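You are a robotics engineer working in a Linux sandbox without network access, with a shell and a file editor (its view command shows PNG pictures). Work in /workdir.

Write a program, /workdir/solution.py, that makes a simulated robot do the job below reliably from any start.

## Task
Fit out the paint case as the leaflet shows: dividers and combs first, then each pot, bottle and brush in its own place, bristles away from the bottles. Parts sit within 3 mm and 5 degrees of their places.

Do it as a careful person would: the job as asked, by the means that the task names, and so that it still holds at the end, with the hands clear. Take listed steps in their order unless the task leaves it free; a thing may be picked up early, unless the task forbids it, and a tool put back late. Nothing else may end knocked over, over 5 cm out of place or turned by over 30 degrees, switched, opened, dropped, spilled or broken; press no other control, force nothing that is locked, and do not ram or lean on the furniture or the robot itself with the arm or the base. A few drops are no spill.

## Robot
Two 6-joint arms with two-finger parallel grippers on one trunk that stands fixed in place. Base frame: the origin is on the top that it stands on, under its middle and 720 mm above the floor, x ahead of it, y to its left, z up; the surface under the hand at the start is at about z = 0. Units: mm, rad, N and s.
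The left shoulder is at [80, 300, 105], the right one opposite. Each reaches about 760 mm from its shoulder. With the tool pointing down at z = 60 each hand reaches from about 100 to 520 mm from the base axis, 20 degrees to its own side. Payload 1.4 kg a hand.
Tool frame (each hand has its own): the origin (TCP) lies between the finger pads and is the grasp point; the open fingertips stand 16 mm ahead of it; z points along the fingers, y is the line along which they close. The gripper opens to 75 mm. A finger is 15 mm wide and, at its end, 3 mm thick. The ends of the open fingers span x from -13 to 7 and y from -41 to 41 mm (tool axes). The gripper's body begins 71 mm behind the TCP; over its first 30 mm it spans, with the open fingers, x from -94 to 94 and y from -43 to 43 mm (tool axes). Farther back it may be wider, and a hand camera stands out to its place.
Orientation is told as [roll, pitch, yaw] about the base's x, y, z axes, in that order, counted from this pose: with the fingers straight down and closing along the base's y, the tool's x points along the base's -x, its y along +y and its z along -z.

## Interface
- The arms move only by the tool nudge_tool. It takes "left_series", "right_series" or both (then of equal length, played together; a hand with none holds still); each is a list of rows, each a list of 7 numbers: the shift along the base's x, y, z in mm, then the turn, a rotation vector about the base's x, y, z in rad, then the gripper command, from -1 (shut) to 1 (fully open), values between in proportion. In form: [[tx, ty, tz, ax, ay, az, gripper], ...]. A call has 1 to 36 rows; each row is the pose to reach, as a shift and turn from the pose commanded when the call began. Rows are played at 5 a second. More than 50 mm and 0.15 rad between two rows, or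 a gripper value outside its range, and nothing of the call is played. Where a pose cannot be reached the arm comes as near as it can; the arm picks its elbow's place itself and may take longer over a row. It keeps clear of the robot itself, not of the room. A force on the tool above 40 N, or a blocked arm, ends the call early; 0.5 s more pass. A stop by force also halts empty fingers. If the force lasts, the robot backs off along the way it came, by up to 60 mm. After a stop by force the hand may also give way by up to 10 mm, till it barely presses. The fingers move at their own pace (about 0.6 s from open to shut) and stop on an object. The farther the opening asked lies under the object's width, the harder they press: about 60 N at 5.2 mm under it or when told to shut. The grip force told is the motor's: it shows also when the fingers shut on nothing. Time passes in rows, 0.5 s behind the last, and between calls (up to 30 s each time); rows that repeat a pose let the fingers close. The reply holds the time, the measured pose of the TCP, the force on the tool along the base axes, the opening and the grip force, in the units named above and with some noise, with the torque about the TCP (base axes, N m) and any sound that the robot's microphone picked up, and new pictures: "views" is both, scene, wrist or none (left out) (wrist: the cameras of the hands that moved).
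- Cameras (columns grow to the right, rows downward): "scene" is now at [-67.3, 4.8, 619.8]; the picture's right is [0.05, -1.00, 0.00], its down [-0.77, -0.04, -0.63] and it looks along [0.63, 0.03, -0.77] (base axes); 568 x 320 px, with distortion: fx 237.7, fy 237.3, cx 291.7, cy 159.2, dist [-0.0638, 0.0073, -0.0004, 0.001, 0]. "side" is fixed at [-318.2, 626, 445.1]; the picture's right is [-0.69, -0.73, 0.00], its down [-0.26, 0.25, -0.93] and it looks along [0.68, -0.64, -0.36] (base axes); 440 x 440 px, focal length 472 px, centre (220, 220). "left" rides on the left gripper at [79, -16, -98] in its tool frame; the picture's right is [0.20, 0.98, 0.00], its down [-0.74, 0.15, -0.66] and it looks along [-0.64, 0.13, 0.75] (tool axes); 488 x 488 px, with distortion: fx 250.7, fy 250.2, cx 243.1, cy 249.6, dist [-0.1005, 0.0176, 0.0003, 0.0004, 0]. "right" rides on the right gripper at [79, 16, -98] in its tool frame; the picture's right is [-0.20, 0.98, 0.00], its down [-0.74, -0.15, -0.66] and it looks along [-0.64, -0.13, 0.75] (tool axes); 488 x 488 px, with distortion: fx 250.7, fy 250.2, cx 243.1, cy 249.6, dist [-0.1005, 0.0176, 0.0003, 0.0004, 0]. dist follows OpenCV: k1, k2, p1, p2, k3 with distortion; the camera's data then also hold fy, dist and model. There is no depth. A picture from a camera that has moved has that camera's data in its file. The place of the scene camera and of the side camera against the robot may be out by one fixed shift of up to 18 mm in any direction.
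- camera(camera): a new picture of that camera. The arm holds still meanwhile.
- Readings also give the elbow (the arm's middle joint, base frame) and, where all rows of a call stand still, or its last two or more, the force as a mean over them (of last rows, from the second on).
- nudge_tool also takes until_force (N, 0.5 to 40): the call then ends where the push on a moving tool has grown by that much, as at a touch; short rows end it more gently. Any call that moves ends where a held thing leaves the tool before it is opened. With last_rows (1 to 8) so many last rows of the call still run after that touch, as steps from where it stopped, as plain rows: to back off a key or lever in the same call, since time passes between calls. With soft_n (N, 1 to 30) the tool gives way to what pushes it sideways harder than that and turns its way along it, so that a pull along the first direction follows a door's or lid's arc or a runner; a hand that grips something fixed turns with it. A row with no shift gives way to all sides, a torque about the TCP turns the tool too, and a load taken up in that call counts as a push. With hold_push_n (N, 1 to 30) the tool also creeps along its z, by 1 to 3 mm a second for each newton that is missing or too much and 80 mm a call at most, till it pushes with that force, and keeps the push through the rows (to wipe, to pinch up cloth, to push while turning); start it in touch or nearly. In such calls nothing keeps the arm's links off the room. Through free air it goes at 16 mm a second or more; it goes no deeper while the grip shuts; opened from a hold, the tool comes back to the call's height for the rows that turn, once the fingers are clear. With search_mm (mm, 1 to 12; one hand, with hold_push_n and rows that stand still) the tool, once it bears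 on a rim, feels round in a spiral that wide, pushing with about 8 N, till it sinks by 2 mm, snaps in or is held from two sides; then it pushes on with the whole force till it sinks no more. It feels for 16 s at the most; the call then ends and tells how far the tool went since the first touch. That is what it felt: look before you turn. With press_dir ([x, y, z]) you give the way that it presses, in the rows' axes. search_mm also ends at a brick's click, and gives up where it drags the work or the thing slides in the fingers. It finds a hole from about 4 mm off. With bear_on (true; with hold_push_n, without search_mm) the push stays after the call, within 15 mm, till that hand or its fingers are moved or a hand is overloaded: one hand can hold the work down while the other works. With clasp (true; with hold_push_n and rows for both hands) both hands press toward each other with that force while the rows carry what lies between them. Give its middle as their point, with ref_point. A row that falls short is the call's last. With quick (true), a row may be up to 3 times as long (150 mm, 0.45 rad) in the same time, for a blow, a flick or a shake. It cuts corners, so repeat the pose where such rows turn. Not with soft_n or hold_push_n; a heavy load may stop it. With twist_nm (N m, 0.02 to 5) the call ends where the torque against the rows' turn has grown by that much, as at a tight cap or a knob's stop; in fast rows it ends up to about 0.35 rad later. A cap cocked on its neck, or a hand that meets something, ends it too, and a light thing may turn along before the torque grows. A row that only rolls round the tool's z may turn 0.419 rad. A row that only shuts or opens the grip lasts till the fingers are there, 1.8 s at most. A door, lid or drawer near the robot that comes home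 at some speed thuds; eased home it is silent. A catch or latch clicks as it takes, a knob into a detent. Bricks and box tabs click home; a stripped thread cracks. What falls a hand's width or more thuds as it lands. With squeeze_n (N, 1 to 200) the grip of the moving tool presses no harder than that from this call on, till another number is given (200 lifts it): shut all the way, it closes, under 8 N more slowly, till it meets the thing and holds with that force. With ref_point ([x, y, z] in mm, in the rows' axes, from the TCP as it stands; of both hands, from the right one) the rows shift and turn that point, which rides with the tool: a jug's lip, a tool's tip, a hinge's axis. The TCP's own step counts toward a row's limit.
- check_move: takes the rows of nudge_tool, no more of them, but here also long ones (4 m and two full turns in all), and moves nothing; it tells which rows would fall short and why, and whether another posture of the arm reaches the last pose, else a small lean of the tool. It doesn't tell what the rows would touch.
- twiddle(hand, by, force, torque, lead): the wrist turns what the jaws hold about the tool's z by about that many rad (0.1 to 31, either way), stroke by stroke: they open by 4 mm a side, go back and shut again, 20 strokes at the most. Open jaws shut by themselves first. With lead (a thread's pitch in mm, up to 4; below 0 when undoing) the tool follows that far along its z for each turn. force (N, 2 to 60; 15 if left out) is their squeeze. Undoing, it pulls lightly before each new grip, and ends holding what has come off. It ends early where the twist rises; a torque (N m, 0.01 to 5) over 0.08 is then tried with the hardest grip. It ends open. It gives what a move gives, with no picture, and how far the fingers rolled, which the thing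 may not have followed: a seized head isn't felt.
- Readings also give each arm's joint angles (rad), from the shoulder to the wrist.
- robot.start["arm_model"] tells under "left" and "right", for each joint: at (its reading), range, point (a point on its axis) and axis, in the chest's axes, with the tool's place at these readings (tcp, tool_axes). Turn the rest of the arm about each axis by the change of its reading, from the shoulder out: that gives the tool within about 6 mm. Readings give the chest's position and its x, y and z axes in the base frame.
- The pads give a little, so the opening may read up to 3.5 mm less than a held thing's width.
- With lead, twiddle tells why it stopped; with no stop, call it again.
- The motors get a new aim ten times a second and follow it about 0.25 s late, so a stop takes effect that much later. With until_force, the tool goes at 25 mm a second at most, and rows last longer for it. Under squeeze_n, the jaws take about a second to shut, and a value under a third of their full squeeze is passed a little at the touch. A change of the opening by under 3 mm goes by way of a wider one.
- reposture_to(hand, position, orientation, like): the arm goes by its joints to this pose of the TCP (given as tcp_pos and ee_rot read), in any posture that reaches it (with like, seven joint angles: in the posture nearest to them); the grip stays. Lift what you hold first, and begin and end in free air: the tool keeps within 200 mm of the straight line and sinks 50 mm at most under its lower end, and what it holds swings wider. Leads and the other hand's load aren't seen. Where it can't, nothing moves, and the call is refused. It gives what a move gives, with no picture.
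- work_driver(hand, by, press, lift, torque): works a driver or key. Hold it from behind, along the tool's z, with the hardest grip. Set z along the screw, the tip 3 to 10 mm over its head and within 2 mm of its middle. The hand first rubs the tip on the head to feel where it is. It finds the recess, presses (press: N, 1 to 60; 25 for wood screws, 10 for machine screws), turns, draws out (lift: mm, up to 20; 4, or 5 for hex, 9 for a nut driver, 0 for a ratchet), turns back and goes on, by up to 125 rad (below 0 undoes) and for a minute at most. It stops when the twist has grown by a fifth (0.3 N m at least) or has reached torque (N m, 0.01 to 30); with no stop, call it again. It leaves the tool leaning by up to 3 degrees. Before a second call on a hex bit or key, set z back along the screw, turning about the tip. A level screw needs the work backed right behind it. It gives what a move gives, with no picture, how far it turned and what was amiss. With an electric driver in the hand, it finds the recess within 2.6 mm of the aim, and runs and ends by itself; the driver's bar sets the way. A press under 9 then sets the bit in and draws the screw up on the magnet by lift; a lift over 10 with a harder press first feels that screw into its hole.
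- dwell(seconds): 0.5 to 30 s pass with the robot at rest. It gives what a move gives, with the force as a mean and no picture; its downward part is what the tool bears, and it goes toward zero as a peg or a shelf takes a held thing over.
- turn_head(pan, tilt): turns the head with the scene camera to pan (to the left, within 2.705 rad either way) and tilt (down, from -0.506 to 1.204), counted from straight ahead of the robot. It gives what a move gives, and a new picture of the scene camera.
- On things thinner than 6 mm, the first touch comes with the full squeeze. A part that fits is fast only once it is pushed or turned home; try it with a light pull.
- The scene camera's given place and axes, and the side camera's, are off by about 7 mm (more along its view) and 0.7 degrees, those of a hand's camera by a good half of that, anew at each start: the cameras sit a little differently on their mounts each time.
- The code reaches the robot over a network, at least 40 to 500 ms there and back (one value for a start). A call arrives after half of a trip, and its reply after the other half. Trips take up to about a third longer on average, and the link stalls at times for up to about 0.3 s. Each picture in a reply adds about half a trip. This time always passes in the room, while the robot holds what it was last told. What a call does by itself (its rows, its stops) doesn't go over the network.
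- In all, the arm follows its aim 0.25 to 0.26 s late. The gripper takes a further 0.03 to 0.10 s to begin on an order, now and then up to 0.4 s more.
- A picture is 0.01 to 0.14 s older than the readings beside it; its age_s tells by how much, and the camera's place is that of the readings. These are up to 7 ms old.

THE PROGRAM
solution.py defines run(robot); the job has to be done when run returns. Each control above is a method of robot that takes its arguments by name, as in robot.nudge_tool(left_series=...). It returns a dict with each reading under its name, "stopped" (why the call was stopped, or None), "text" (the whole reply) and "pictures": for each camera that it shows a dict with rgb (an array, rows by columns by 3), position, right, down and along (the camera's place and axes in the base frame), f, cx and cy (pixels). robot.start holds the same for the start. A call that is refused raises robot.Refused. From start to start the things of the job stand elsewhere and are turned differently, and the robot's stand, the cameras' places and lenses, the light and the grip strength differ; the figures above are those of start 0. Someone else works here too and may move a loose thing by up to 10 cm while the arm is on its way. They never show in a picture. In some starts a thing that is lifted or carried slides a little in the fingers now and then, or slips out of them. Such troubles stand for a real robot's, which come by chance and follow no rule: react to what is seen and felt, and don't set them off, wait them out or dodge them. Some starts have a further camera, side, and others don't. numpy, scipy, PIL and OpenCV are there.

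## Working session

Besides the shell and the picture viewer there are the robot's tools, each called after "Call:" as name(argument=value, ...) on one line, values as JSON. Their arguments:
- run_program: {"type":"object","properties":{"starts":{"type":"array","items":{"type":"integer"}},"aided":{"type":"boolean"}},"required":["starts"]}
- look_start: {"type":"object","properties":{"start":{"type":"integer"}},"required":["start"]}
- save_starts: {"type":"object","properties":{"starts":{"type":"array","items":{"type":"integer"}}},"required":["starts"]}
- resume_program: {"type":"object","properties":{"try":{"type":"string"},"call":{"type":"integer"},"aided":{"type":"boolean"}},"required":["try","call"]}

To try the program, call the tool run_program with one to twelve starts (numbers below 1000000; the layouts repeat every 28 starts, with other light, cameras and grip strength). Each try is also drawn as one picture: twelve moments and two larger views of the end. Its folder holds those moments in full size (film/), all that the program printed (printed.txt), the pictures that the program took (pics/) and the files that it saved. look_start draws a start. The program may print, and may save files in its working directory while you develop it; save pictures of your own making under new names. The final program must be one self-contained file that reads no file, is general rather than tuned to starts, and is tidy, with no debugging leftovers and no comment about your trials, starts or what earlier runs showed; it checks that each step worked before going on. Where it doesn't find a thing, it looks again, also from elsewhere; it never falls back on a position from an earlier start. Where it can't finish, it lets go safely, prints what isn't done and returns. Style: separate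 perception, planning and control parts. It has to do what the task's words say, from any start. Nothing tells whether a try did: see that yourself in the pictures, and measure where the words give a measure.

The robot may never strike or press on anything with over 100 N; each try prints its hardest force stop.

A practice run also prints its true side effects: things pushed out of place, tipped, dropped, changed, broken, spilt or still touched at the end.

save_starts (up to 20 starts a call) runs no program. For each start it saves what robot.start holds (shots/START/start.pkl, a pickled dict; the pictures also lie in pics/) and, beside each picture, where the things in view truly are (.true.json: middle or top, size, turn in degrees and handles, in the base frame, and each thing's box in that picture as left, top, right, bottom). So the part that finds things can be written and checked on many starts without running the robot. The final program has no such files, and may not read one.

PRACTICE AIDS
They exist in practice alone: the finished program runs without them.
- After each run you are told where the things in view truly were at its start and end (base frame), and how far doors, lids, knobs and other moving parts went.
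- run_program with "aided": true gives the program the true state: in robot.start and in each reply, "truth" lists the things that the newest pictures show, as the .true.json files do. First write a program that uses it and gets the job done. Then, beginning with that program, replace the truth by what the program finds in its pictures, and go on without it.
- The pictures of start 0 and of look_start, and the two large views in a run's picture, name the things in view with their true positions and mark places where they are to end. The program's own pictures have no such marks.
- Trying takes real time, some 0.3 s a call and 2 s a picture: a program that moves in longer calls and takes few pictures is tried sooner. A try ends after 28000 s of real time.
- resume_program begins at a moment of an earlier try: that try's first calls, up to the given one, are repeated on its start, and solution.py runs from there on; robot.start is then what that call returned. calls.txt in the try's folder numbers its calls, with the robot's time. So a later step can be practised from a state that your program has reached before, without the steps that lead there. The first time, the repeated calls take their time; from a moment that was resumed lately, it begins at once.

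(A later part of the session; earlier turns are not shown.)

```bash
cd /workdir; cat src/70* src/90*; cat dev/lodged.py; cat dev/off.py; cat dev/drops.py; cat dev/e5.py; cat dev/e2.py; cat dev/build.sh
```

```text
# =============================================================================
# Control: one arm
# =============================================================================

class Trouble(Exception):
    """A step didn't work out."""


class Impasse(Trouble):
    """A step didn't work out, and is unlikely to as things stand."""


def camera_pose(picture):
    u, _, v = np.linalg.svd(np.array([picture["right"], picture["down"], picture["along"]]).T)
    return frame(picture["position"], u @ v)


SHAKE = np.array([12, 28, 24, 20, 20, 16]) / 1000
FADING = (1, -0.85, 0.7, -0.55, 0.4, -0.2, 0)


class Arm:
    """Moves by joint angles. Its joints are soft springs with friction.

    A fading shake frees them from the friction, and an aim beyond a contact gives a known force.
    """

    known = sure = True  # as the holder of a part

    def __init__(self, robot, hand):
        self.robot, self.hand, self.other = robot, hand, None
        self.calibration, self.base = Calibration(hand), apply(MIRROR[hand], ARM_BASE)
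        self.read(robot.start)
        self.aim, self.opening = self.q, FULL_OPENING
        self.sag = np.zeros(6)  # aim less reading, in free air and without friction
        self.snags = []  # postures in which something went wrong

    def read(self, reply):
        turn = Rotation.from_euler("xyz", reply[f"{self.hand}_ee_rot"]).as_matrix() @ POINTING_DOWN
        self.q = joint_angles(frame(reply[f"{self.hand}_tcp_pos"], turn), self.hand)
        if self.q is None:
            self.q = np.delete(reply[f"{self.hand}_joint angles"], 2)
        self.width = reply[f"{self.hand}_width"]

    @property
    def pose(self):
        return self.calibration.tool(self.q)

    def solids(self, q, opening):
        return arm_solids(self.hand, q, self.calibration.tool(q), opening)

    def joints(self, tool):
        q = self.calibration.joints(tool)
        if joint_margin(q) < 0.01:
            raise Trouble(f"the {self.hand} arm can't reach")
        return q

    def series(self, aims):
        """The rows that lead through aims, as an argument of the robot's calls."""
        here, grip = forward(self.aim, self.hand), 2 * self.opening / FULL_OPENING - 1
        return {f"{self.hand}_series": [[*difference(here, forward(q, self.hand)).tolist(), grip] for q in aims]}

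    def play(self, aims):
        while len(aims):
            here = forward(self.aim, self.hand)
            turns = [norm(difference(here, forward(q, self.hand))[3:]) for q in aims[:36]]
            count = min(len(turns), 1 + np.argmax(np.r_[turns, np.inf] > 1.2))
            try:
                reply = self.robot.nudge_tool(**self.series(aims[:count]))
            except self.robot.Refused as refusal:
                raise Trouble(f"a move of the {self.hand} arm was refused: {refusal}") from refusal
            self.read(reply)
            self.aim, aims = aims[count - 1], aims[count:]
            if reply["stopped"] or "out of reach" in reply["text"]:
                self.aim = self.q + self.sag
                raise Trouble(f"the {self.hand} arm was stopped: {reply['stopped'] or 'out of reach'}")

    def relax(self):
        """Makes the arm aim at where it is, so that it presses on nothing."""
        reply = self.robot.dwell(seconds=0.5)
        position, orientation, like = (reply[f"{self.hand}_{name}"] for name in ("tcp_pos", "ee_rot", "joint angles"))
        self.read(reply)
        with contextlib.suppress(self.robot.Refused):
            self.robot.reposture_to(hand=self.hand, position=position, orientation=orientation, like=like)
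            self.aim, self.sag = self.q, np.zeros(6)

    def admits(self, start, end):
        """Asks the robot whether the arm could go from one posture to another and shake there, clear of the body."""
        lead_in = np.linspace(self.q, start, 10)
        aims = np.vstack([lead_in, np.linspace(start, end, 6), end + np.outer((1.5, -1.5), self.swing(end))]) + self.sag
        short = re.search(r"fall short: row ([\d, ]+)", self.robot.check_move(**self.series(aims))["text"])
        return not short or int(short[1].split(",")[-1]) <= len(lead_in)

    def swing(self, aim):
        """A shake of all the joints that moves the fingertips as little as can be."""
        swings = grid(*[(-1, 1)] * 6) * SHAKE
        return swings[np.argmin(norm(swings @ jacobian(aim, self.hand, 25 * Z)[:3].T))]

    def travel(self, route):
        """Goes through postures in free air."""
        corners = [self.aim, *(q + self.sag for q in route)]
        aims = [q for a, b in zip(corners, corners[1:]) for q in steps_between(a, b, self.hand, 44, 0.135)]
        aims = np.array([self.aim, *aims, aims[-1], aims[-1]])
        self.play([*(aims[:-2] + 2 * aims[1:-1] + aims[2:]) / 4])
        for _ in range(3):
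            if np.abs(route[-1] - self.q).max() < 0.06:
                return
            self.play([self.aim] * 2)
        raise Trouble(f"the {self.hand} arm fell short")

    def line(self, tools, pace):
        """Aims that lead straight through poses, by pace mm a row."""
        corners = [forward(q, self.hand) for q in (self.aim, *(self.joints(tool) + self.sag for tool in tools))]
        aims = []
        for start, end in zip(corners, corners[1:]):
            motion = difference(start, end)
            count = int(max(norm(motion[:3]), 80 * norm(motion[3:])) / pace) + 1
            aims += [joint_angles(between(start, end, (k + 1) / count), self.hand) for k in range(count)]
        if any(q is None for q in aims):
            raise Trouble(f"the {self.hand} arm can't reach")
        return np.array(aims)

    def glide(self, *tools, pace=10.0, shake=False):
        """Goes straight through poses, with each aim ahead of its joint by the friction."""
        aims = self.line(tools, pace)
        leads = JOINT_PLAY * np.clip(np.diff(aims, axis=0, prepend=[self.aim]) / 0.003, -1, 1)
        ending = aims[-1] + np.outer(FADING, self.swing(aims[-1])) if shake else aims[-1:] + leads[-1]
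        self.play([*(aims + leads), *ending])

    def settle(self, *tools, within=(2, 2, 4), tries=3):
        """Brings the tool to a pose in free air, by way of others, and shakes it till it is within (x, y, z) of it."""
        for count in range(tries):
            self.glide(*tools, shake=True)
            tools, miss = tools[-1:], difference(tools[-1], self.pose)
            if norm(miss * (1, 1, 0.5, 50, 50, 50)) > 10:
                raise Trouble(f"something is in the {self.hand} hand's way")
            self.sag = self.sag + (self.aim - self.q - self.sag) / (count + 1.5)
            if norm(miss[:3] / within) < 1:
                break

    def work(self, *tools, pace=4.0, strength=0.7):
        """Goes straight through poses while shaking gently, so that a part in touch slides and doesn't jam."""
        aims = self.line(tools, pace)
        aims = np.vstack([aims, np.tile(aims[-1], (len(FADING) - 1, 1))])
        shares = np.r_[(-1.0) ** np.arange(len(aims) - len(FADING), 0, -1), FADING]
        self.play(aims + strength * np.outer(shares, self.swing(aims[-1])))

    def lower(self, tool, most=8):
        """Goes down to a pose, and beyond it till something bears the load."""
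        for depth in range(2, most + 1, 3):
            self.work(raised(tool, -depth))
            if self.pose[2, 3] - tool[2, 3] > 1.3 - depth:
                break

    def back_off(self, distance):
        """Draws the hand back along its fingers, or else up, as far as the arm can."""
        for goal in (backed_off(self.pose, distance), raised(self.pose, distance), raised(self.pose, distance / 2)):
            if joint_margin(self.calibration.joints(goal)) > 0.02:
                self.glide(goal, pace=12)
                return

    def open_to(self, opening):
        self.opening = opening
        self.play([self.aim] * 2)

    def picture(self):
        """A picture from the hand, once the links have stopped swaying."""
        self.read(self.robot.dwell(seconds=0.5))
        return self.robot.camera(camera=self.hand)["pictures"][self.hand]

    def look(self):
        picture = self.picture()
        return View(picture, self.pose @ self.calibration.mount, [(gripper_shape(self.width), self.pose)])


def run(robot):
    job = Job(robot)
    try:
        job.prepare()
        job.work()
    except (Trouble, robot.Refused) as trouble:
        print(f"Giving up: {trouble}.")
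    job.finish()
exec(open('dev/off.py').read())
def cleared(w,view,thing):
    out=view.behind([(o.shape,o.pose) for o in w.settled(thing)]).covered([(LEAFLET,w.leaflet.pose),*view.blinds])
    P=[];D=[]
    for o in w.settled(thing):
        if o.holder or o is w.leaflet: continue
        A=w.assembly(o,thing)
        if not in_field(view.pose,apply(o.pose,o.bulk)).any() or norm(o.pose[:3,3]-thing.pose[:3,3])>250+o.shape.radius: continue
        s=locate(view,A,o.pose,(5,5,3,.01,.01,.03))
        if s.edges>.5:
            p,d=visible_edges(view,A,s.pose); P.append(apply(s.pose,p)); D.append(d@s.pose[:3,:3].T)
    return out.without_edges(np.vstack(P),np.vstack(D)) if P else out
CASES={'a':[('034_start12','comb 1',(902,919,945)),('034_start12','comb 1',(902,948)),('034_start14','short divider 2',(595,598)),('034_start13','long divider',(130,133))],
'b':[('034_start14','comb 1',(1055,1118,1122)),('034_start14','comb 1',(1147,)),('034_start15','long divider',(132,144)),('034_start12','short divider 2',(883,886))]}
ims=[]
for name,n,cs in CASES[sys.argv[1]]:
    r=Run(name); views=[]; t=time.time()
    job,arm,view=r.at(cs[0]); centre=named(job,n).pose[:2,3].copy()
    for c in cs:
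        job,arm,view=r.at(c); w=job.world; p=named(job,n); views.append(cleared(w,view,p))
    T=[np.array(x['centre']) for x in r.R[c]['truth'] if n.split()[0] in x['name']]; t1=time.time()
    S=Swarm(views,p,[about(x,400) for x in centre]); out=[]
    for pose in S.poses():
        F=[fit(v,p.shape,pose,np.array((2,2,2,.02,.02,.02)),1,np.zeros(6)) for v in views]
        sup=[support(v,p.shape,f.pose) if f.pose is not None else 0 for v,f in zip(views,F)]; m=apply(pose,p.shape.middle)
        out.append((sum(sup),w.possible(p,pose),np.array(sup).round(),np.array([f.edges for f in F]),pose[:3,2],'off %.0f'%min(norm(m-x) for x in T),pose))
    out.sort(key=lambda o:-o[0]); print(name,n,'%.0fs %.0fs'%(t1-t,time.time()-t1))
    for o in out[:2]+out[-1:]: print('   ',*o[1:-1],flush=True)
    for v in views: ims.append(draw(v,apply(out[0][-1],visible_edges(v,p.shape,out[0][-1])[0]),sc=1)[::-1,::-1][130:])
mont(ims,5,'v/%s.png'%sys.argv[1])
# offline replay helpers
exec(open('dev/lib.py').read())
OFFLINE=True; exec(open('dev/hooks.py').read()); locate=_locate; Arm.look=_look
def note(*a): pass
class Dummy:
    Refused=Exception
    def __init__(s,start): s.start=start
class Run:
    def __init__(s,name):
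        s.dir=sorted(glob.glob('/workdir/runs/'+name+'*'),key=len)[0] if not os.path.isdir('/workdir/runs/'+name) else '/workdir/runs/'+name
        s.L=pickle.load(open(s.dir+'/log.pkl','rb')); s.R={c:r for c,n,k,r in s.L['replies']}; s.K={c:(n,k) for c,n,k,r in s.L['replies']}
        s.shots=[c for c,n,kw,r in s.L['replies'] if r['pictures'] and n!='start']
        s.files=sorted((f for f in glob.glob(s.dir+'/pics/*.png') if not f.split('/')[-1].startswith('000_')),key=lambda f:int(f.split('/')[-1].split('_')[0]))[-len(s.shots):]
        s.looks={c:(h,st) for c,h,st in s.L['looks']}
        s.job=Job(Dummy(pickle.load(open('/workdir/shots/0/start.pkl','rb')))); JOB[0]=s.job
    def picture(s,c):
        p=dict(next(iter(s.R[c]['pictures'].values()))); p['rgb']=np.ascontiguousarray(cv2.imread(s.files[s.shots.index(c)])[...,::-1]); return p
    def at(s,c):
        h,st=s.looks[c]; restore(s.job,pickle.loads(pickle.dumps(st))); arm=s.job.arms[HANDS.index(h)]; arm.picture=lambda: s.picture(c)
        return s.job,arm,arm.look()
    def q(s,c,h):
        while h+'_tcp_pos' not in s.R[c]: c-=1
        return joint_angles(readpose(s.R[c],h),h)
def state(run,tag):
    "the job at the checkpoint with that tag"
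    d='/workdir/runs/'+run
    c=[l.split()[0] for l in open(d+'/log.txt') if 'checkpoint '+tag in l][-1]
    job=Job(Dummy(pickle.load(open('/workdir/shots/0/start.pkl','rb')))); JOB[0]=job; restore(job,d+'/state_%s.pkl'%c); return job
def named(job,n): return next(t for t in job.world.things if t.name==n)
def culprit(room,q):
    joints = chain(q, room.arm.hand)[1]
    links = np.vstack([np.linspace(joints[2], joints[3], 5), joints[4]])
    points = np.vstack([apply(room.arm.calibration.tool(q), room.points), links]); radii = np.r_[room.radii, [42.0] * len(links)]
    out=[((points[:,2]-radii).min(),'table',int((points[:,2]-radii).argmin()))]
    names={id(t.shape):t.name for t in JOB[0].world.things}|{id(TRUNK):'trunk',id(WALL):'wall'}
    for shape,back in room.solids:
        own=shape is SHOULDER[room.arm.hand]
        d=shape.distance(apply(back,points))-radii
        if own: d=d[:-len(links)]
        out.append((d.min(),names.get(id(shape),'own shoulder' if own else 'other arm'),int(d.argmin())))
    d,n,i=min(out); return '%.1f %s %s'%(d,n,'cam' if i<4 else 'link' if i>=len(room.points) else room.points[i].round())
# injected drops: the fingers open on the way
DROPS = []; DICE = [None]
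_travel = Arm.travel
def travel(self, route):
    job = JOB[0]; load = job.load_of(self)
    if not (load and load.name in DROPS): return _travel(self, route)
    DROPS.remove(load.name)
    corners = [self.aim, *(q + self.sag for q in route)]
    aims = [q for a, b in zip(corners, corners[1:]) for q in steps_between(a, b, self.hand, 44, 0.135)]
    aims = np.array([self.aim, *aims, aims[-1], aims[-1]]); aims = (aims[:-2] + 2 * aims[1:-1] + aims[2:]) / 4
    k = int(DICE[0].integers(1, len(aims))); k0 = max(0, k - 4)
    self.play(list(aims[:k0])); rest = aims[k0:k + 2]
    s = self.series(rest); rows = s[self.hand + '_series']
    for row in rows[k - k0:]: row[6] = min(1, 2 * (load.span(load.grip) + 16) / 75 - 1)
    self.read(self.robot.nudge_tool(**s)); self.aim = rest[-1]
    self.opening = load.span(load.grip) + 16; self.play([self.aim] * 2); self.open_to(0)
    note('DROPPED', load.name, 'row', k, 'of', len(aims), self.pose[:3, 3])
    raise Trouble('injected slip')
Arm.travel = travel
def drop_run(robot, plan):
    job = begin(robot); DICE[0] = np.random.default_rng(int(abs(sum(robot.start['left_tcp_pos'])) * 1000 + robot.start['pictures']['scene']['rgb'].sum()))
    try:
        job.prepare(); checkpoint('prepared')
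        for name, chance in plan(DICE[0]):
            part = next(p for p in job.world.parts if p.name == name)
            if DICE[0].random() < chance: DROPS.append(name)
            try: job.fit(part)
            except Trouble as t: note('ESCAPED', t)
            note('RESULT', name, part.fitted)
            if name == 'long divider' and not part.fitted: break
    except Exception: traceback.print_exc()
    dump(); job.finish(); dump(); print('calls', CALLS[0], 'wall %.0f' % (time.time() - T0))
# injected drops: the fingers open on the way
DROPS = []; DICE = [None]
_travel = Arm.travel
def travel(self, route):
    job = JOB[0]; load = job.load_of(self)
    if not (load and load.name in DROPS): return _travel(self, route)
    DROPS.remove(load.name)
    corners = [self.aim, *(q + self.sag for q in route)]
    aims = [q for a, b in zip(corners, corners[1:]) for q in steps_between(a, b, self.hand, 44, 0.135)]
    aims = np.array([self.aim, *aims, aims[-1], aims[-1]]); aims = (aims[:-2] + 2 * aims[1:-1] + aims[2:]) / 4
    k = int(DICE[0].integers(1, len(aims))); k0 = max(0, k - 4)
    self.play(list(aims[:k0])); rest = aims[k0:k + 2]
    s = self.series(rest); rows = s[self.hand + '_series']
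    for row in rows[k - k0:]: row[6] = min(1, 2 * (load.span(load.grip) + 16) / 75 - 1)
    self.read(self.robot.nudge_tool(**s)); self.aim = rest[-1]
    self.opening = load.span(load.grip) + 16; self.play([self.aim] * 2); self.open_to(0)
    note('DROPPED', load.name, 'row', k, 'of', len(aims), self.pose[:3, 3])
    raise Trouble('injected slip')
Arm.travel = travel
def drop_run(robot, plan):
    job = begin(robot); DICE[0] = np.random.default_rng(int(abs(sum(robot.start['left_tcp_pos'])) * 1000 + robot.start['pictures']['scene']['rgb'].sum()))
    try:
        job.prepare(); checkpoint('prepared')
        for name, chance in plan(DICE[0]):
            part = next(p for p in job.world.parts if p.name == name)
            if DICE[0].random() < chance: DROPS.append(name)
            try: job.fit(part)
            except Trouble as t: note('ESCAPED', t)
            note('RESULT', name, part.fitted)
            if name == 'long divider' and not part.fitted: break
    except Exception: traceback.print_exc()
    dump(); job.finish(); dump(); print('calls', CALLS[0], 'wall %.0f' % (time.time() - T0))
def run(robot):
    drop_run(robot, lambda dice: [('long divider', .5), ('short divider 1', 1), ('short divider 2', 1), ('comb 1', 1), ('blue brush', 0)][:4])
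def run(robot):
    job = begin(robot)
    try:
        job.prepare(); checkpoint('prepared')
        job.work()
    except Exception: traceback.print_exc()
    dump()
    job.finish()
    dump(); print('calls', CALLS[0], 'wall %.0f' % (time.time() - T0))
#!/bin/bash
# dev/build.sh [experiment file]; without one: the final program
cd /workdir
if [ -z "$1" ]; then cat src/*.py | grep -vE '^\s*(note|checkpoint)\(' > solution.py; else cat src/*.py dev/hooks.py "$1" > solution.py; fi
python -c "compile(open('/workdir/solution.py').read(),'s','exec')" && wc -l solution.py
```

```bash
cd /workdir; sed -n 1,290p src/80*
```

```text
# =============================================================================
# The job
# =============================================================================

ATTEMPTS = 7
GOOD, TOLERABLE = 1.5, 2.2  # mm from the place; a degree of tilt counts as 0.7 mm


def nearest(poses, pose):
    return min(poses, key=lambda other: norm(difference(other, pose) * (1, 1, 1, 100, 100, 100)))


def parked(arm):
    return norm(arm.q - PARKED) < 0.2


def misfit(error):
    return max(norm(error[:3]), 0.7 * np.degrees(norm(error[3:])))


class Job:
    def __init__(self, robot):
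        self.robot, self.world = robot, World()
        self.arms = [Arm(robot, hand) for hand in HANDS]
        self.arms[0].other, self.arms[1].other = self.arms[::-1]

    # ---- getting about

    def load_of(self, arm):
        return next(iter(self.world.contents(arm)), None)

    def move(self, arm, q, alone=True):
        """Takes an arm to a posture by a clear way. As a rule it is out over the table alone."""
        other, load = arm.other, self.load_of(arm)
        if alone:
            self.park(other)
        route = plan_route(Room(self.world, arm, arm.opening, load, load and load.seat, other=(other.q, other.width)), q)
        if route is None:
            raise Trouble(f"there is no clear way for the {arm.hand} arm")
        arm.travel(route)

    def park(self, arm):
        if parked(arm):
            return
        if self.world.case.known:
            self.move(arm, PARKED, alone=False)
        else:
            arm.travel([np.r_[q, TUCKED[1:]] for q in (arm.q[0], -1.6)] + [PARKED])

    def withdraw(self, arm):
        """Takes a hand, with what it still holds, up and out of the work."""
        load = self.load_of(arm)
        if load and arm.width < load.span(load.grip) - 3.6:
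            self.note_drop(load)
        elif load:
            height = RIM + 15 - apply(load.pose, load.bulk)[:, 2].min()
            if height > 0:
                arm.work(raised(arm.pose, height), pace=6)
        if not self.load_of(arm) and (arm.pose[2, 3] < 110 or not (parked(arm) or parked(arm.other))):
            arm.open_to(max(arm.opening, 20))
            arm.back_off(LOOK_BACK)

    def note_drop(self, part):
        """A part that has left the fingers is likeliest in its place, where it came from, or under the hand."""
        print(f"The {part.name} slipped out of the fingers.")
        below, part.dropped = levelled(part.pose, part.rest), True
        for holder, seat in ((self.world.case, part.place), part.origin, (None, below)):
            part.holder, part.seat, part.sure = holder, seat, False
            if norm(difference(part.pose, below)[:2]) < 25:
                break

    # ---- getting to know the table and the arms

    def survey(self):
        """Looks for the missing things with the head's camera, with the arms out of its sight."""
        for arm in self.arms:
            self.park(arm)
        for pan, tilt in ((0, 1.0), (0.5, 0.95), (-0.5, 0.95)):
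            if self.world.missing():
                picture = self.robot.turn_head(pan=pan, tilt=tilt)["pictures"]["scene"]
                view = View(picture, camera_pose(picture))
                robot = [solid for arm in self.arms for solid in arm.solids(arm.q, arm.width)]
                self.world.survey(view.covered([(TRUNK, SAME), *robot]))

    def views_of(self, points, count, distance=220):
        """Views of some points from well above, from the free hand that is best placed."""
        arms = [arm for arm in self.arms if not self.load_of(arm)]
        arm = min(arms, key=lambda arm: abs(norm(points.mean(0) - arm.base) - 300) + 20 * min(1, -arm.q[0]))
        for q in viewpoints(self.world, arm, points, count, distance):
            arm.opening = FULL_OPENING
            self.move(arm, q)
            yield arm.look()

    def sweep(self, first=(300, 0)):
        """Looks for the missing things with the hands' cameras, patch by patch, outward from a point."""
        world = self.world
        right, left = world.area[1]
        for patch in sorted(grid((150, 400), np.arange(right + 120, left, 190)), key=lambda patch: norm(patch - first)):
            points = grid(*(np.linspace(*about(middle, 200), 4) for middle in patch), [10])
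            for view in self.views_of(points, 1) if world.missing() else ():
                for thing in (thing for thing in world.missing() if thing is not world.leaflet):
                    sighting = world.seek(self.amid(view, thing), thing, world.area)
                    if striking(sighting):
                        note("swept", thing.name, sighting.pose[:3, 3], sighting.edges, sighting.score)
                        world.stand_up(thing, sighting.pose)

    def calibrate(self, arm, doubt):
        world, case = self.world, self.world.case
        for _ in range(3):
            shots, sightings = [], []
            for q in viewpoints(world, arm, apply(case.pose, CASE.edge_points[::20]), 6, 230):
                self.move(arm, q)
                shots.append((arm.picture(), arm.q))
            arm.calibration.mount = mount = fit_mount([picture for picture, _ in shots], FULL_OPENING, arm.hand)
            for picture, q in shots:
                tool = arm.calibration.tool(q)
                view = View(picture, tool @ mount, [(gripper_shape(FULL_OPENING), tool)])
                sighting = locate(view, CASE, case.pose, (20, 20, 15, 0.05, 0.05, 0.05))
                if sighting.edges > 0.7:
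                    sightings.append((q, inverse(view.pose) @ sighting.pose))
            while len(sightings) >= 4:
                pose, misfits = arm.calibration.learn(sightings, case.pose, doubt)
                note("calibrated", arm.hand, len(sightings), misfits, arm.calibration.offsets * 57, difference(case.pose, pose)[[0, 1, 5]])
                if misfits.max() < 5:
                    world.correct(pose)
                    case.sure = True
                    return
                del sightings[misfits.argmax()]
            self.park(arm)
            arm.calibration, doubt = Calibration(arm.hand), (15, 15, 0.02)
            case.seat = None
            self.survey()
            if not case.known:
                break
        raise Trouble(f"the {arm.hand} hand's camera doesn't find the case")

    def prepare(self):
        """Finds the case, learns the arms' errors on it, and sees all other things from close by."""
        world = self.world
        for search in (self.survey, self.survey, self.sweep):
            if not world.case.known:
                search()
        if not world.case.known:
            raise Trouble("the case is nowhere to be seen")
        if not world.leaflet.known:
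            world.leaflet.put(planar(*world.case.pose[:2, 3]) @ planar(115, -30))
        first, second = self.arms if world.case.pose[1, 3] > 0 else self.arms[::-1]
        self.calibrate(second, (15, 15, 0.02))
        self.calibrate(first, (2, 2, 0.005))
        checkpoint("calibrated")
        others = [thing for thing in world.standing() if thing not in (world.case, world.leaflet)]
        for thing in sorted(others, key=lambda thing: norm(thing.pose[:3, 3] - first.base) if thing.known else np.inf):
            try:
                self.find(thing)
            except Trouble as trouble:
                print(f"For now, {trouble}.")

    # ---- looking

    def amid(self, view, thing):
        """A view in which all that is sure may hide the thing. If it was dropped, the case's edges don't count."""
        world, case = self.world, self.world.case
        if thing.dropped and self.sight(view, case):
            points, directions = visible_edges(view, world.assembly(case, thing), case.pose)
            view = view.without_edges(apply(case.pose, points), directions @ case.pose[:3, :3].T)
        return view.behind([(other.shape, other.pose) for other in world.settled(thing)])

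    def sight(self, view, thing, widely=False):
        """Finds a thing that rests on the table, with what it holds, in a view from a hand."""
        world, view = self.world, self.amid(view, thing)
        sighting = right_way_round(view, thing, locate(view, world.assembly(thing), *at_rest(thing, thing.pose)))
        if convincing(sighting) and not thing.sure and not world.possible(thing, sighting.pose):
            sighting = NOTHING
        if widely or not convincing(sighting):
            sighting = best_of([sighting, world.seek(view, thing, [about(middle, 300) for middle in thing.pose[:2, 3]])])
        found = convincing(sighting) and (thing.sure or not thing.dropped or sighting.edges > 0.75)
        note("sight", thing.name, found, sighting.edges, sighting.score, sighting.shown, found and sighting.pose[:3, 2:].T.ravel()) if thing.dropped else 0
        if found:
            thing.put(nearest(turned(thing, [sighting.pose]), thing.pose))
        return found

    def locate_held(self, view, part, pose, doubt):
        """The sighting of a part in its holder."""
        return locate(view.behind([(self.world.assembly(part.holder, part), part.holder.pose)]), part.shape, pose, doubt)

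    def sight_held_by(self, view, part):
        """Finds a part in its holder, whose pose the view has just shown."""
        for doubt in (IN_PLACE if part.holder is self.world.case else IN_SLOT, NEAR_PLACE):
            sighting = self.locate_held(view, part, part.pose, doubt)
            if convincing(sighting):
                part.put(sighting.pose, part.holder)
                return True
        return False

    def sight_in_hand(self, view, part):
        """Finds the part between the fingers, where it may have slid. The colours behind it would mislead."""
        axes = [0, 2, 1, 3, 5, 4] if part.by_edges(part.grip) else range(6)
        loosely, tightly = np.take(IN_HAND, axes), np.take(AS_GRIPPED, axes)
        sighting = locate(view, part.shape, part.pose, loosely, tint=0)
        if sighting.pose is not None and misfit(difference(part.pose, sighting.pose)) > 2.8:
            again = [locate(view, part.shape, pose, doubt, tint=0)
                     for pose, doubt in ((part.pose, tightly), (part.pose, loosely), (sighting.pose, loosely))]
            sighting = max([sighting, *again], key=lambda sighting: sighting.edges)
        if sighting.edges > 0.6:
            part.put(sighting.pose, part.holder)
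        return sighting.edges > 0.6

    def look_over(self, thing):
        """Looks from well above for a thing near where it should be."""
        world = self.world
        corners = np.vstack(world.assembly(thing).corner_sets)
        around = apply(thing.pose, corners[thinned(len(corners), 40)])
        for view in self.views_of(around + 100 * thing.dropped * circle(len(around)), 3):
            held = thing.holder and self.sight(view, thing.holder) and self.sight_held_by(view, thing)
            if held or self.sight(view, thing, widely=True):
                if thing is world.brush_rack:
                    world.sort_brushes(view)
                thing.sure = True
                return True
        return False

    def find(self, thing):
        """Makes sure of a thing: looks for it near where it should be, and then all over the table."""
        before, thing.sure = (thing.holder, thing.seat), False
        if thing.known and self.look_over(thing):
            return
        sweep = functools.partial(self.sweep, thing.pose[:2, 3]) if thing.known else self.sweep
        for search in (self.survey, self.survey, sweep):
            self.world.forget(thing)
            search()
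            if thing.known and self.look_over(thing):
                return
        thing.holder, thing.seat = before
        self.world.decoys.clear()
        raise Impasse(f"the {thing.name} is nowhere to be seen")

    # ---- picking up and setting down

    def face(self, part):
        """Brings a hand before the part and sees it from there. Gives the plan for its move."""
        world = self.world
        for _ in range(8):
            for thing in (part.holder, part):
                if thing and not thing.sure:
                    self.find(thing)
            base = part.holder or part
            plan = MovePlanner(world, self.arms, part).best()
            note("plan", part.name, plan.arm and plan.arm.hand, plan.cost, plan.relay, plan.arm and difference(SAME, plan.grip @ frame(rotation=POINTING_DOWN)))
            if plan.arm is None:
                base.sure = False
                raise Impasse(f"the {part.name} is out of reach")
            arm = plan.arm
            arm.opening = part.span(plan.grip) + part.gap
            self.move(arm, arm.joints(backed_off(plan.source @ plan.grip, LOOK_BACK)))
            view = arm.look()
            if not self.sight(view, base):
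                base.sure = False
            elif part.holder and not self.sight_held_by(view, part):
                part.sure = False
            else:
                source = nearest(turned(part, [part.pose]), plan.source)
                if norm(difference(source, plan.source) * (1, 1, 1, 50, 50, 50)) < 14:
                    if arm.admits(arm.q, arm.joints(source @ plan.grip)):
                        return plan._replace(source=source)
                    note("not admitted", arm.q)
                    arm.snags.append(arm.q)
        raise Trouble(f"the {part.name} can't be made out")

    def take(self, arm, part, pose, grip):
        """Shuts the fingers on a part that has this pose. They draw it to their middle."""
        opening, span = arm.opening, part.span(grip)
        note("at grip", difference(pose @ grip, arm.pose) * DEG)
        arm.open_to(0)
        note("width", arm.width, difference(pose @ grip, arm.pose) * DEG)
        if not -3.6 < arm.width - span < 2:
            arm.open_to(min(opening + max(0, arm.width - span), FULL_OPENING))
            raise Trouble(f"the {part.name} wasn't gripped")
        seat = inverse(arm.pose) @ pose
        part.holder, part.grip = arm, grip
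        part.seat = frame(seat[:3, 3] - (apply(seat, grip[:3, 3]) @ Y) * Y, grip[:3, :3].T)

    def pick(self, part):
        plan = self.face(part)
        arm, tool = plan.arm, plan.source @ plan.grip
        tips = apply(tool, np.vstack(gripper_shape(arm.opening).corner_sets))
        above_foot = tips[:, 2].min() - apply(part.pose, part.bulk)[:, 2].min()
        if above_foot < 7 and not part.holder:
            arm.settle(backed_off(tool, 45), raised(tool, 7))
```

```bash
cd /workdir; sed -n 291,560p src/80*
```

```text
            arm.lower(tool, most=8 if above_foot < 2.5 else 2)
        else:
            arm.settle(backed_off(tool, 45), tool)
        part.origin = part.holder, part.seat
        self.take(arm, part, plan.source, plan.grip)
        if not plan.relay:
            part.place = nearest(turned(part, [part.place]), inverse(self.world.case.pose) @ plan.target)
        arm.glide(raised(arm.pose, LIFT))
        return plan

    def hand_over(self, part, pose, grip):
        """Holds a part out in a pose, and has the other hand take it."""
        giver, taker, opening = part.holder, part.holder.other, part.span(part.grip) + part.gap
        self.move(giver, giver.joints(pose @ inverse(part.seat)))
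        self.sight_in_hand(giver.look(), part)
        taker.opening = part.width + part.gap
        for aside in (0, 30, -30):
            self.move(taker, taker.joints(part.pose @ grip @ frame((0, aside, -LOOK_BACK))), alone=False)
            sighting = locate(taker.look().behind(giver.solids(giver.q, giver.width)), part.shape, part.pose, IN_OTHER_HAND, 0)
            note("other hand", sighting.edges, sighting.score)
            if sighting.edges > 0.65:
                break
        else:
            raise Trouble(f"the {taker.hand} hand's camera doesn't find the {part.name}")
        tool = sighting.pose @ grip
        taker.settle(backed_off(tool, 45), tool)
        self.take(taker, part, sighting.pose, grip)
        giver.open_to(opening)
        giver.back_off(LOOK_BACK)
        self.reconsider(part)

    def let_go(self, part, pose, holder):
        arm = part.holder
        arm.open_to(part.span(part.grip) + 0.75 * part.gap)
        part.put(pose, holder)
        arm.back_off(LOOK_BACK)

    def set_down(self, part, pose):
        """Brings a held part to rest on the table."""
        if pose is None:
            raise Trouble(f"there is no room to set the {part.name} down")
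        arm = part.holder
        self.move(arm, arm.joints(raised(pose @ inverse(part.seat), LIFT)))
        self.sight_in_hand(arm.look(), part)
        tool = pose @ inverse(part.seat)
        arm.settle(raised(tool, 8), within=(4, 4, 4))
        arm.lower(tool, most=17)
        self.let_go(part, frame((*part.pose[:2, 3], pose[2, 3]), pose[:3, :3]), None)

    # ---- fitting

    def holding(self, part, pose):
        """The tool's pose that gives the held part a pose in the case."""
        return self.world.case.pose @ pose @ inverse(part.seat)

    def line_up(self, part):
        """Holds the part over its place, and sees both in one picture."""
        arm, case, height = part.holder, self.world.case, 0
        for _ in range(4):
            hover = raised(over(part, part.place), height)
            expected = self.holding(part, hover)
            self.move(arm, arm.joints(expected))
            view = arm.look()
            in_hand, case.sure = self.sight_in_hand(view, part), self.sight(view, case)
            if not (in_hand and case.sure):
                height = 30 - height
            elif norm(difference(expected, self.holding(part, hover))[:3]) < 10:
                return
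        raise Trouble(f"the {part.name} can't be lined up with its place")

    def follow(self, part):
        """Sees whether a long part has turned in the fingers, as it does without force where an end is blocked."""
        view, seat = part.holder.look().behind([(CASE, self.world.case.pose)]), part.seat
        if self.sight_in_hand(view, part) and norm(rotvec(part.seat @ inverse(seat))) < 0.02:
            part.seat = seat

    def insert(self, part):
        arm, case = part.holder, self.world.case
        first, *steps = way_in(part, part.place, side_of(arm, case.pose @ part.place))
        start, aside = first.poses[0], planar(*part.trim)
        arm.settle(*(self.holding(part, aside @ pose) for pose in (raised(start, 10), start)), within=(1.3, 1.3, 3), tries=4)
        note("  over", apply(inverse(case.pose) @ part.pose, first.mark) - apply(start, first.mark))
        for step in steps:
            goal = step.poses[-1]
            for shift in (SAME, *step.shifts):
                poses = step.poses if shift is SAME else (start, *step.poses)
                arm.work(*(self.holding(part, shift @ aside @ pose) for pose in poses))
                if part.kind == "long":
                    self.follow(part)
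                miss = apply(inverse(case.pose) @ part.pose, step.mark) - apply(goal, step.mark)
                note("  step", [s is step for s in steps].index(True), miss, "slack", step.slack, difference(case.pose @ goal, part.pose)[3:] * 57)
                if miss[2] < step.slack:
                    start, aside = goal, between(SAME, shift, 0.6) @ aside
                    break
            else:
                raise Trouble(f"the {part.name} doesn't go in")
        home = self.holding(part, planar(*part.trim) @ part.place if part.loose else aside @ part.place)
        if part.loose:
            arm.settle(raised(home, 1.2), within=(0.9, 1.1, 3) if part.round else (4, 0.7, 3.5), tries=7)
        else:
            arm.lower(home)
        height = arm.pose[2, 3] - home[2, 3]
        note("  home", height, difference(case.pose @ part.place, part.pose) * DEG)
        if height > 6:
            raise Trouble(f"the {part.name} sticks")

    # ---- checking

    def measure(self, view, part):
        """The motion from a part's place to where a view of the case shows it, or None."""
        case = self.world.case
        if not self.sight_held_by(view, part):
            return None
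        middle = frame(part.shape.middle)
        error = difference(part.place @ middle, part.seat @ middle)
        if part.loose and abs(error[2]) < 4 and misfit(error) < 7:
            seated = self.locate_held(view, part, case.pose @ part.place, SEATED)
            if seated.edges > 0.5:
                error = difference(part.place @ middle, inverse(case.pose) @ seated.pose @ middle)
        note("  measured", part.name, error * DEG)
        return error

    def view_from_aside(self, arm):
        """A view from a hand that has just let go, from beside where it stands."""
        room, aside = Room(self.world, arm, arm.opening), np.sign(CAMERA_MOUNT[arm.hand][1, 3])
        for shift in (45 * aside, -75 * aside):
            q = arm.calibration.joints(arm.pose @ frame((0, shift, -10)))
            if strain(q) < np.inf and room.at(q) > 12:
                self.move(arm, q)
                break
        return arm.look()

    def inspect(self, part, views=()):
        """Sees whether a part sits in its place. While that is in doubt, more views are taken."""
        case, errors = self.world.case, []
        part.fitted = False
        for view in itertools.chain(views, self.views_of(apply(case.pose @ part.place, part.bulk), 3, 170)):
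            error = self.measure(view, part) if self.sight(view, case) else None
            if error is not None:
                errors.append(error)
                if misfit(np.median(errors, 0)) < GOOD or len(errors) == 3:
                    break
        if not errors:
            part.sure = False
            raise Trouble(f"the {part.name} doesn't show in its place")
        error = np.median(errors, 0)
        note("inspected", part.name, error * DEG)
        if misfit(error) > TOLERABLE:
            if part.loose and misfit(error) < 6:
                part.trim = np.clip(part.trim - 0.4 * error[:2] * (part.round, 1), -3, 3)
            raise Trouble(f"the {part.name} isn't in its place")
        part.seat, part.fitted = part.place, True

    def review(self):
        """Looks over the whole case, and once more at each part that may have been disturbed."""
        case = self.world.case
        errors = {part: [] for part in self.world.parts if part.fitted and part.loose}
        for view in self.views_of(apply(case.pose, CASE.edge_points[::20]), 2, 200):
            for part in errors if self.sight(view, case) else ():
                error, part.seat = self.measure(view, part), part.place
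                errors[part] += [] if error is None else [error]
        return [part for part, seen in errors.items() if not seen or misfit(np.mean(seen, 0)) > TOLERABLE]

    # ---- the order of work

    def reconsider(self, part):
        """Chooses anew how to stand at the place of a held part; where no stance will do, sets the part down."""
        arm = part.holder
        target = MovePlanner(self.world, [arm], part).fitting(arm, part.grip)[1]
        if target is None:
            self.set_down(part, plan_setting_down(self.world, part))
        else:
            part.place = inverse(self.world.case.pose) @ target

    def attempt(self, part):
        """One try at fitting a part, from wherever it is."""
        world = self.world
        if not world.case.sure:
            self.find(world.case)
        if part.holder is world.case and part.fitted:
            return self.inspect(part)
        if part.holder in self.arms:
            self.reconsider(part)
        for _ in range(5):
            if part.holder not in self.arms:
                places = world.free_places(part)
                part.place = nearest(places, part.place) if part.holder is world.case else places[0]
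                plan = self.pick(part)
                if plan.onward is not None:
                    self.hand_over(part, plan.target, plan.onward)
                elif plan.relay:
                    self.set_down(part, plan.target)
        arm = part.holder
        if arm not in self.arms:
            raise Trouble(f"the {part.name} can't be brought within reach of its place")
        self.line_up(part)
        checkpoint("lined up " + part.name)
        self.insert(part)
        self.let_go(part, world.case.pose @ part.place, world.case)
        self.inspect(part, [self.view_from_aside(arm)])

    def recover(self, regrip):
        """Clears up after a failed try: the hands come out of the work, and may set down what they hold."""
        for arm in self.arms:
            arm.relax()
            self.withdraw(arm)
        for part in self.world.parts:
            if part.holder in self.arms and regrip:
                self.set_down(part, plan_setting_down(self.world, part))

    def fit(self, part):
        """Fits a part, in several tries if need be. Some of the later ones begin with a new grip."""
        troubles = []
        while len(troubles) < ATTEMPTS and sum(isinstance(trouble, Impasse) for trouble in troubles) < 2:
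            try:
                if troubles:
                    self.recover(regrip=len(troubles) in (2, 4, 6))
                self.attempt(part)
                break
            except Trouble as trouble:
                troubles.append(trouble)
                print(f"Try {len(troubles)}: {trouble}.")
                note("TROUBLE", part.name, trouble)
                for arm in self.arms if part.holder is not self.world.case else ():
                    arm.snags.append(arm.q)
        else:
            part.fitted = False
            self.recover(regrip=True)
        for arm in self.arms:
            arm.snags.clear()
        checkpoint("done " + part.name)

    def work(self):
        """Goes through the leaflet's steps. A step is only begun when the one before is complete."""
        for kinds in (["long"], ["short", "comb"], ["pot", "bottle", "brush"]):
            parts = [part for part in self.world.parts if part.kind in kinds]
            for part in parts * 3:
                if not part.fitted:
                    self.fit(part)
            if not all(part.fitted for part in parts):
                return
        for part in self.review():
            self.fit(part)

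    def finish(self):
        """Sets down what is still held, takes the hands clear, and tells how things stand."""
        for step in (lambda: self.recover(regrip=True), *(lambda arm=arm: self.park(arm) for arm in self.arms)):
            try:
                step()
            except Trouble as trouble:
                print(f"At the end, {trouble}.")
        undone = [part.name for part in self.world.parts if not part.fitted]
        print(f"Not done: {', '.join(undone)}." if undone else "The paint case is fitted out.")
```

```bash
cd /workdir; cat dev/sub.py; cat dev/hooks.py; ls runs | tail -40
```

```text
def sub(p,a,b):
    import glob
    p=glob.glob('/workdir/src/'+p+'*')[0]
    s=open(p).read(); assert s.count(a)==1,(p,a,s.count(a)); open(p,'w').write(s.replace(a,b))
def cut(p,a,b,new):
    "replace from the start of a up to the start of b"
    import glob
    p=glob.glob('/workdir/src/'+p+'*')[0]
    s=open(p).read(); assert s.count(a)==1,(p,a,s.count(a)); i=s.index(a); j=len(s) if b is None else s.index(b,i+1); open(p,'w').write(s[:i]+new+s[j:])


# ---------------------------------------------------------------- development hooks
import pickle, time, traceback, os
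np.set_printoptions(precision=2, suppress=True, linewidth=220)
LOGF = open('log.txt', 'w') if not globals().get('OFFLINE') else None
CALLS = [0]; REPLIES = []; T0 = time.time(); JOB = [None]
DEG = np.array([1, 1, 1, 57.3, 57.3, 57.3])
def note(*a):
    print(CALLS[0], *['%.2f' % x if isinstance(x, float) else x for x in a], file=LOGF, flush=True)
class Spy:
    def __init__(s, robot): s._r = robot; s.start = robot.start; s.Refused = robot.Refused; s._keep('start', {}, robot.start)
    def _keep(s, name, kw, r):
        r = dict(r); r['pictures'] = {k: {a: b for a, b in p.items() if a != 'rgb'} for k, p in r.get('pictures', {}).items()}
        REPLIES.append((CALLS[0], name, kw, r))
    def __getattr__(s, name):
        def call(**kw):
            t = time.time(); r = getattr(s._r, name)(**kw); CALLS[0] += 1; r['wall'] = time.time() - t; s._keep(name, kw, r)
            if r.get('stopped') or 'out of reach' in r['text'] or 'sound' in r['text'].lower(): note('!!', name, r.get('stopped'), [l for l in r['text'].split('\n') if 'reach' in l or 'sound' in l.lower()])
            return r
        return call
def state_of(job):
    ident = lambda h: None if h is None else getattr(h, 'name', None) or h.hand
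    plain = lambda o, skip: {k: v for k, v in vars(o).items() if k not in skip}
    return dict(call=CALLS[0], area=job.world.area, nextdoor=[P for _, P in job.world.bounds[2:]], things={t.name: (ident(t.holder), plain(t, ('holder', 'origin', 'shape', 'symmetries', 'bulk', 'places', 'grips', 'mouth', 'width', 'kind', 'round', 'rest', 'turns', 'opening', 'gap', 'flat', 'attitudes'))) for t in job.world.things},
                arms={a.hand: (plain(a, ('robot', 'other', 'calibration')), dict(vars(a.calibration))) for a in job.arms})
def checkpoint(tag=''):
    pickle.dump(state_of(JOB[0]), open('state_%d.pkl' % CALLS[0], 'wb')); note('checkpoint', tag, 'wall %.0f' % (time.time() - T0))
    if tag.startswith('done') or tag == 'prepared': dump()
def restore(job, st):
    if isinstance(st, str): st = pickle.load(open(st, 'rb'))
    by = {t.name: t for t in job.world.things} | {a.hand: a for a in job.arms}
    for n, (h, v) in st['things'].items():
        if n in by: vars(by[n]).update(v); by[n].holder = by.get(h)
    for h, (v, c) in st['arms'].items(): vars(by[h]).update(v); vars(by[h].calibration).update(c)
    for p in job.world.parts:
        if p.place is None: p.place = p.places[0]
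    CALLS[0] = st['call']
    job.world.area = st.get('area', AREA); job.world.bounds = job.world.bounds[:2] + [(NEXT_DOOR, P) for P in st.get('nextdoor', ())]
    for p in job.world.parts:
        if p.holder in job.arms: p.origin = None, SAME
LOOKS = []
_look = Arm.look
def look(self, *a, **k):
    v = _look(self, *a, **k); LOOKS.append(pickle.loads(pickle.dumps((CALLS[0], self.hand, state_of(JOB[0]))))); return v
Arm.look = look
FITS = []
_locate = locate
def locate(view, shape, pose, doubt, tint=1.0):
    t = time.process_time(); s = _locate(view, shape, pose, doubt, tint)
    if view.size[0] == view.size[1]:
        names = [t.name for t in JOB[0].world.things if t.shape is (shape.members[0][0] if isinstance(shape, Group) else shape)]
        note('  locate', names[:1], 'none' if s.pose is None else 'e%.2f c%.2f s%.2f sh%.2f' % (s.edges, s.colour, s.score, s.shown),
             '' if s.pose is None else difference(np.eye(4), inverse(pose) @ s.pose) * DEG, '%.1fs' % (time.process_time() - t))
    if s.pose is not None: FITS.append((CALLS[0], s.score, view.project(apply(s.pose, visible_edges(view, shape, s.pose)[0])).astype(np.float32)))
    return s
def dump():
    pickle.dump(dict(replies=REPLIES, looks=LOOKS, fits=FITS), open('log.pkl', 'wb'))
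def begin(robot, state=None):
    job = JOB[0] = Job(Spy(robot))
    if state:
        restore(job, '/workdir/runs/' + state)
        reply = job.robot.dwell(seconds=0.5)
        for a in job.arms:
            q = a.q; a.read(reply)
            if np.abs(q - a.q).max() > 0.01: note('resync', a.hand, q - a.q); a.aim = a.aim + a.q - q
    return job
024_start9
025_start13
025_start14
025_start15
026_start0
026_start13
027_start16
027_start17
027_start18
027_start19
027_start20
027_start21
027_start22
027_start23
027_start24
027_start25
027_start26
027_start27
028_start18
029_start18
030_start23
031_start28
031_start29
031_start30
031_start31
031_start32
031_start33
031_start34
031_start35
031_start36
031_start37
031_start38
031_start39
032_start32
033_start32
034_start12
034_start13
034_start14
034_start15
035_start0
```

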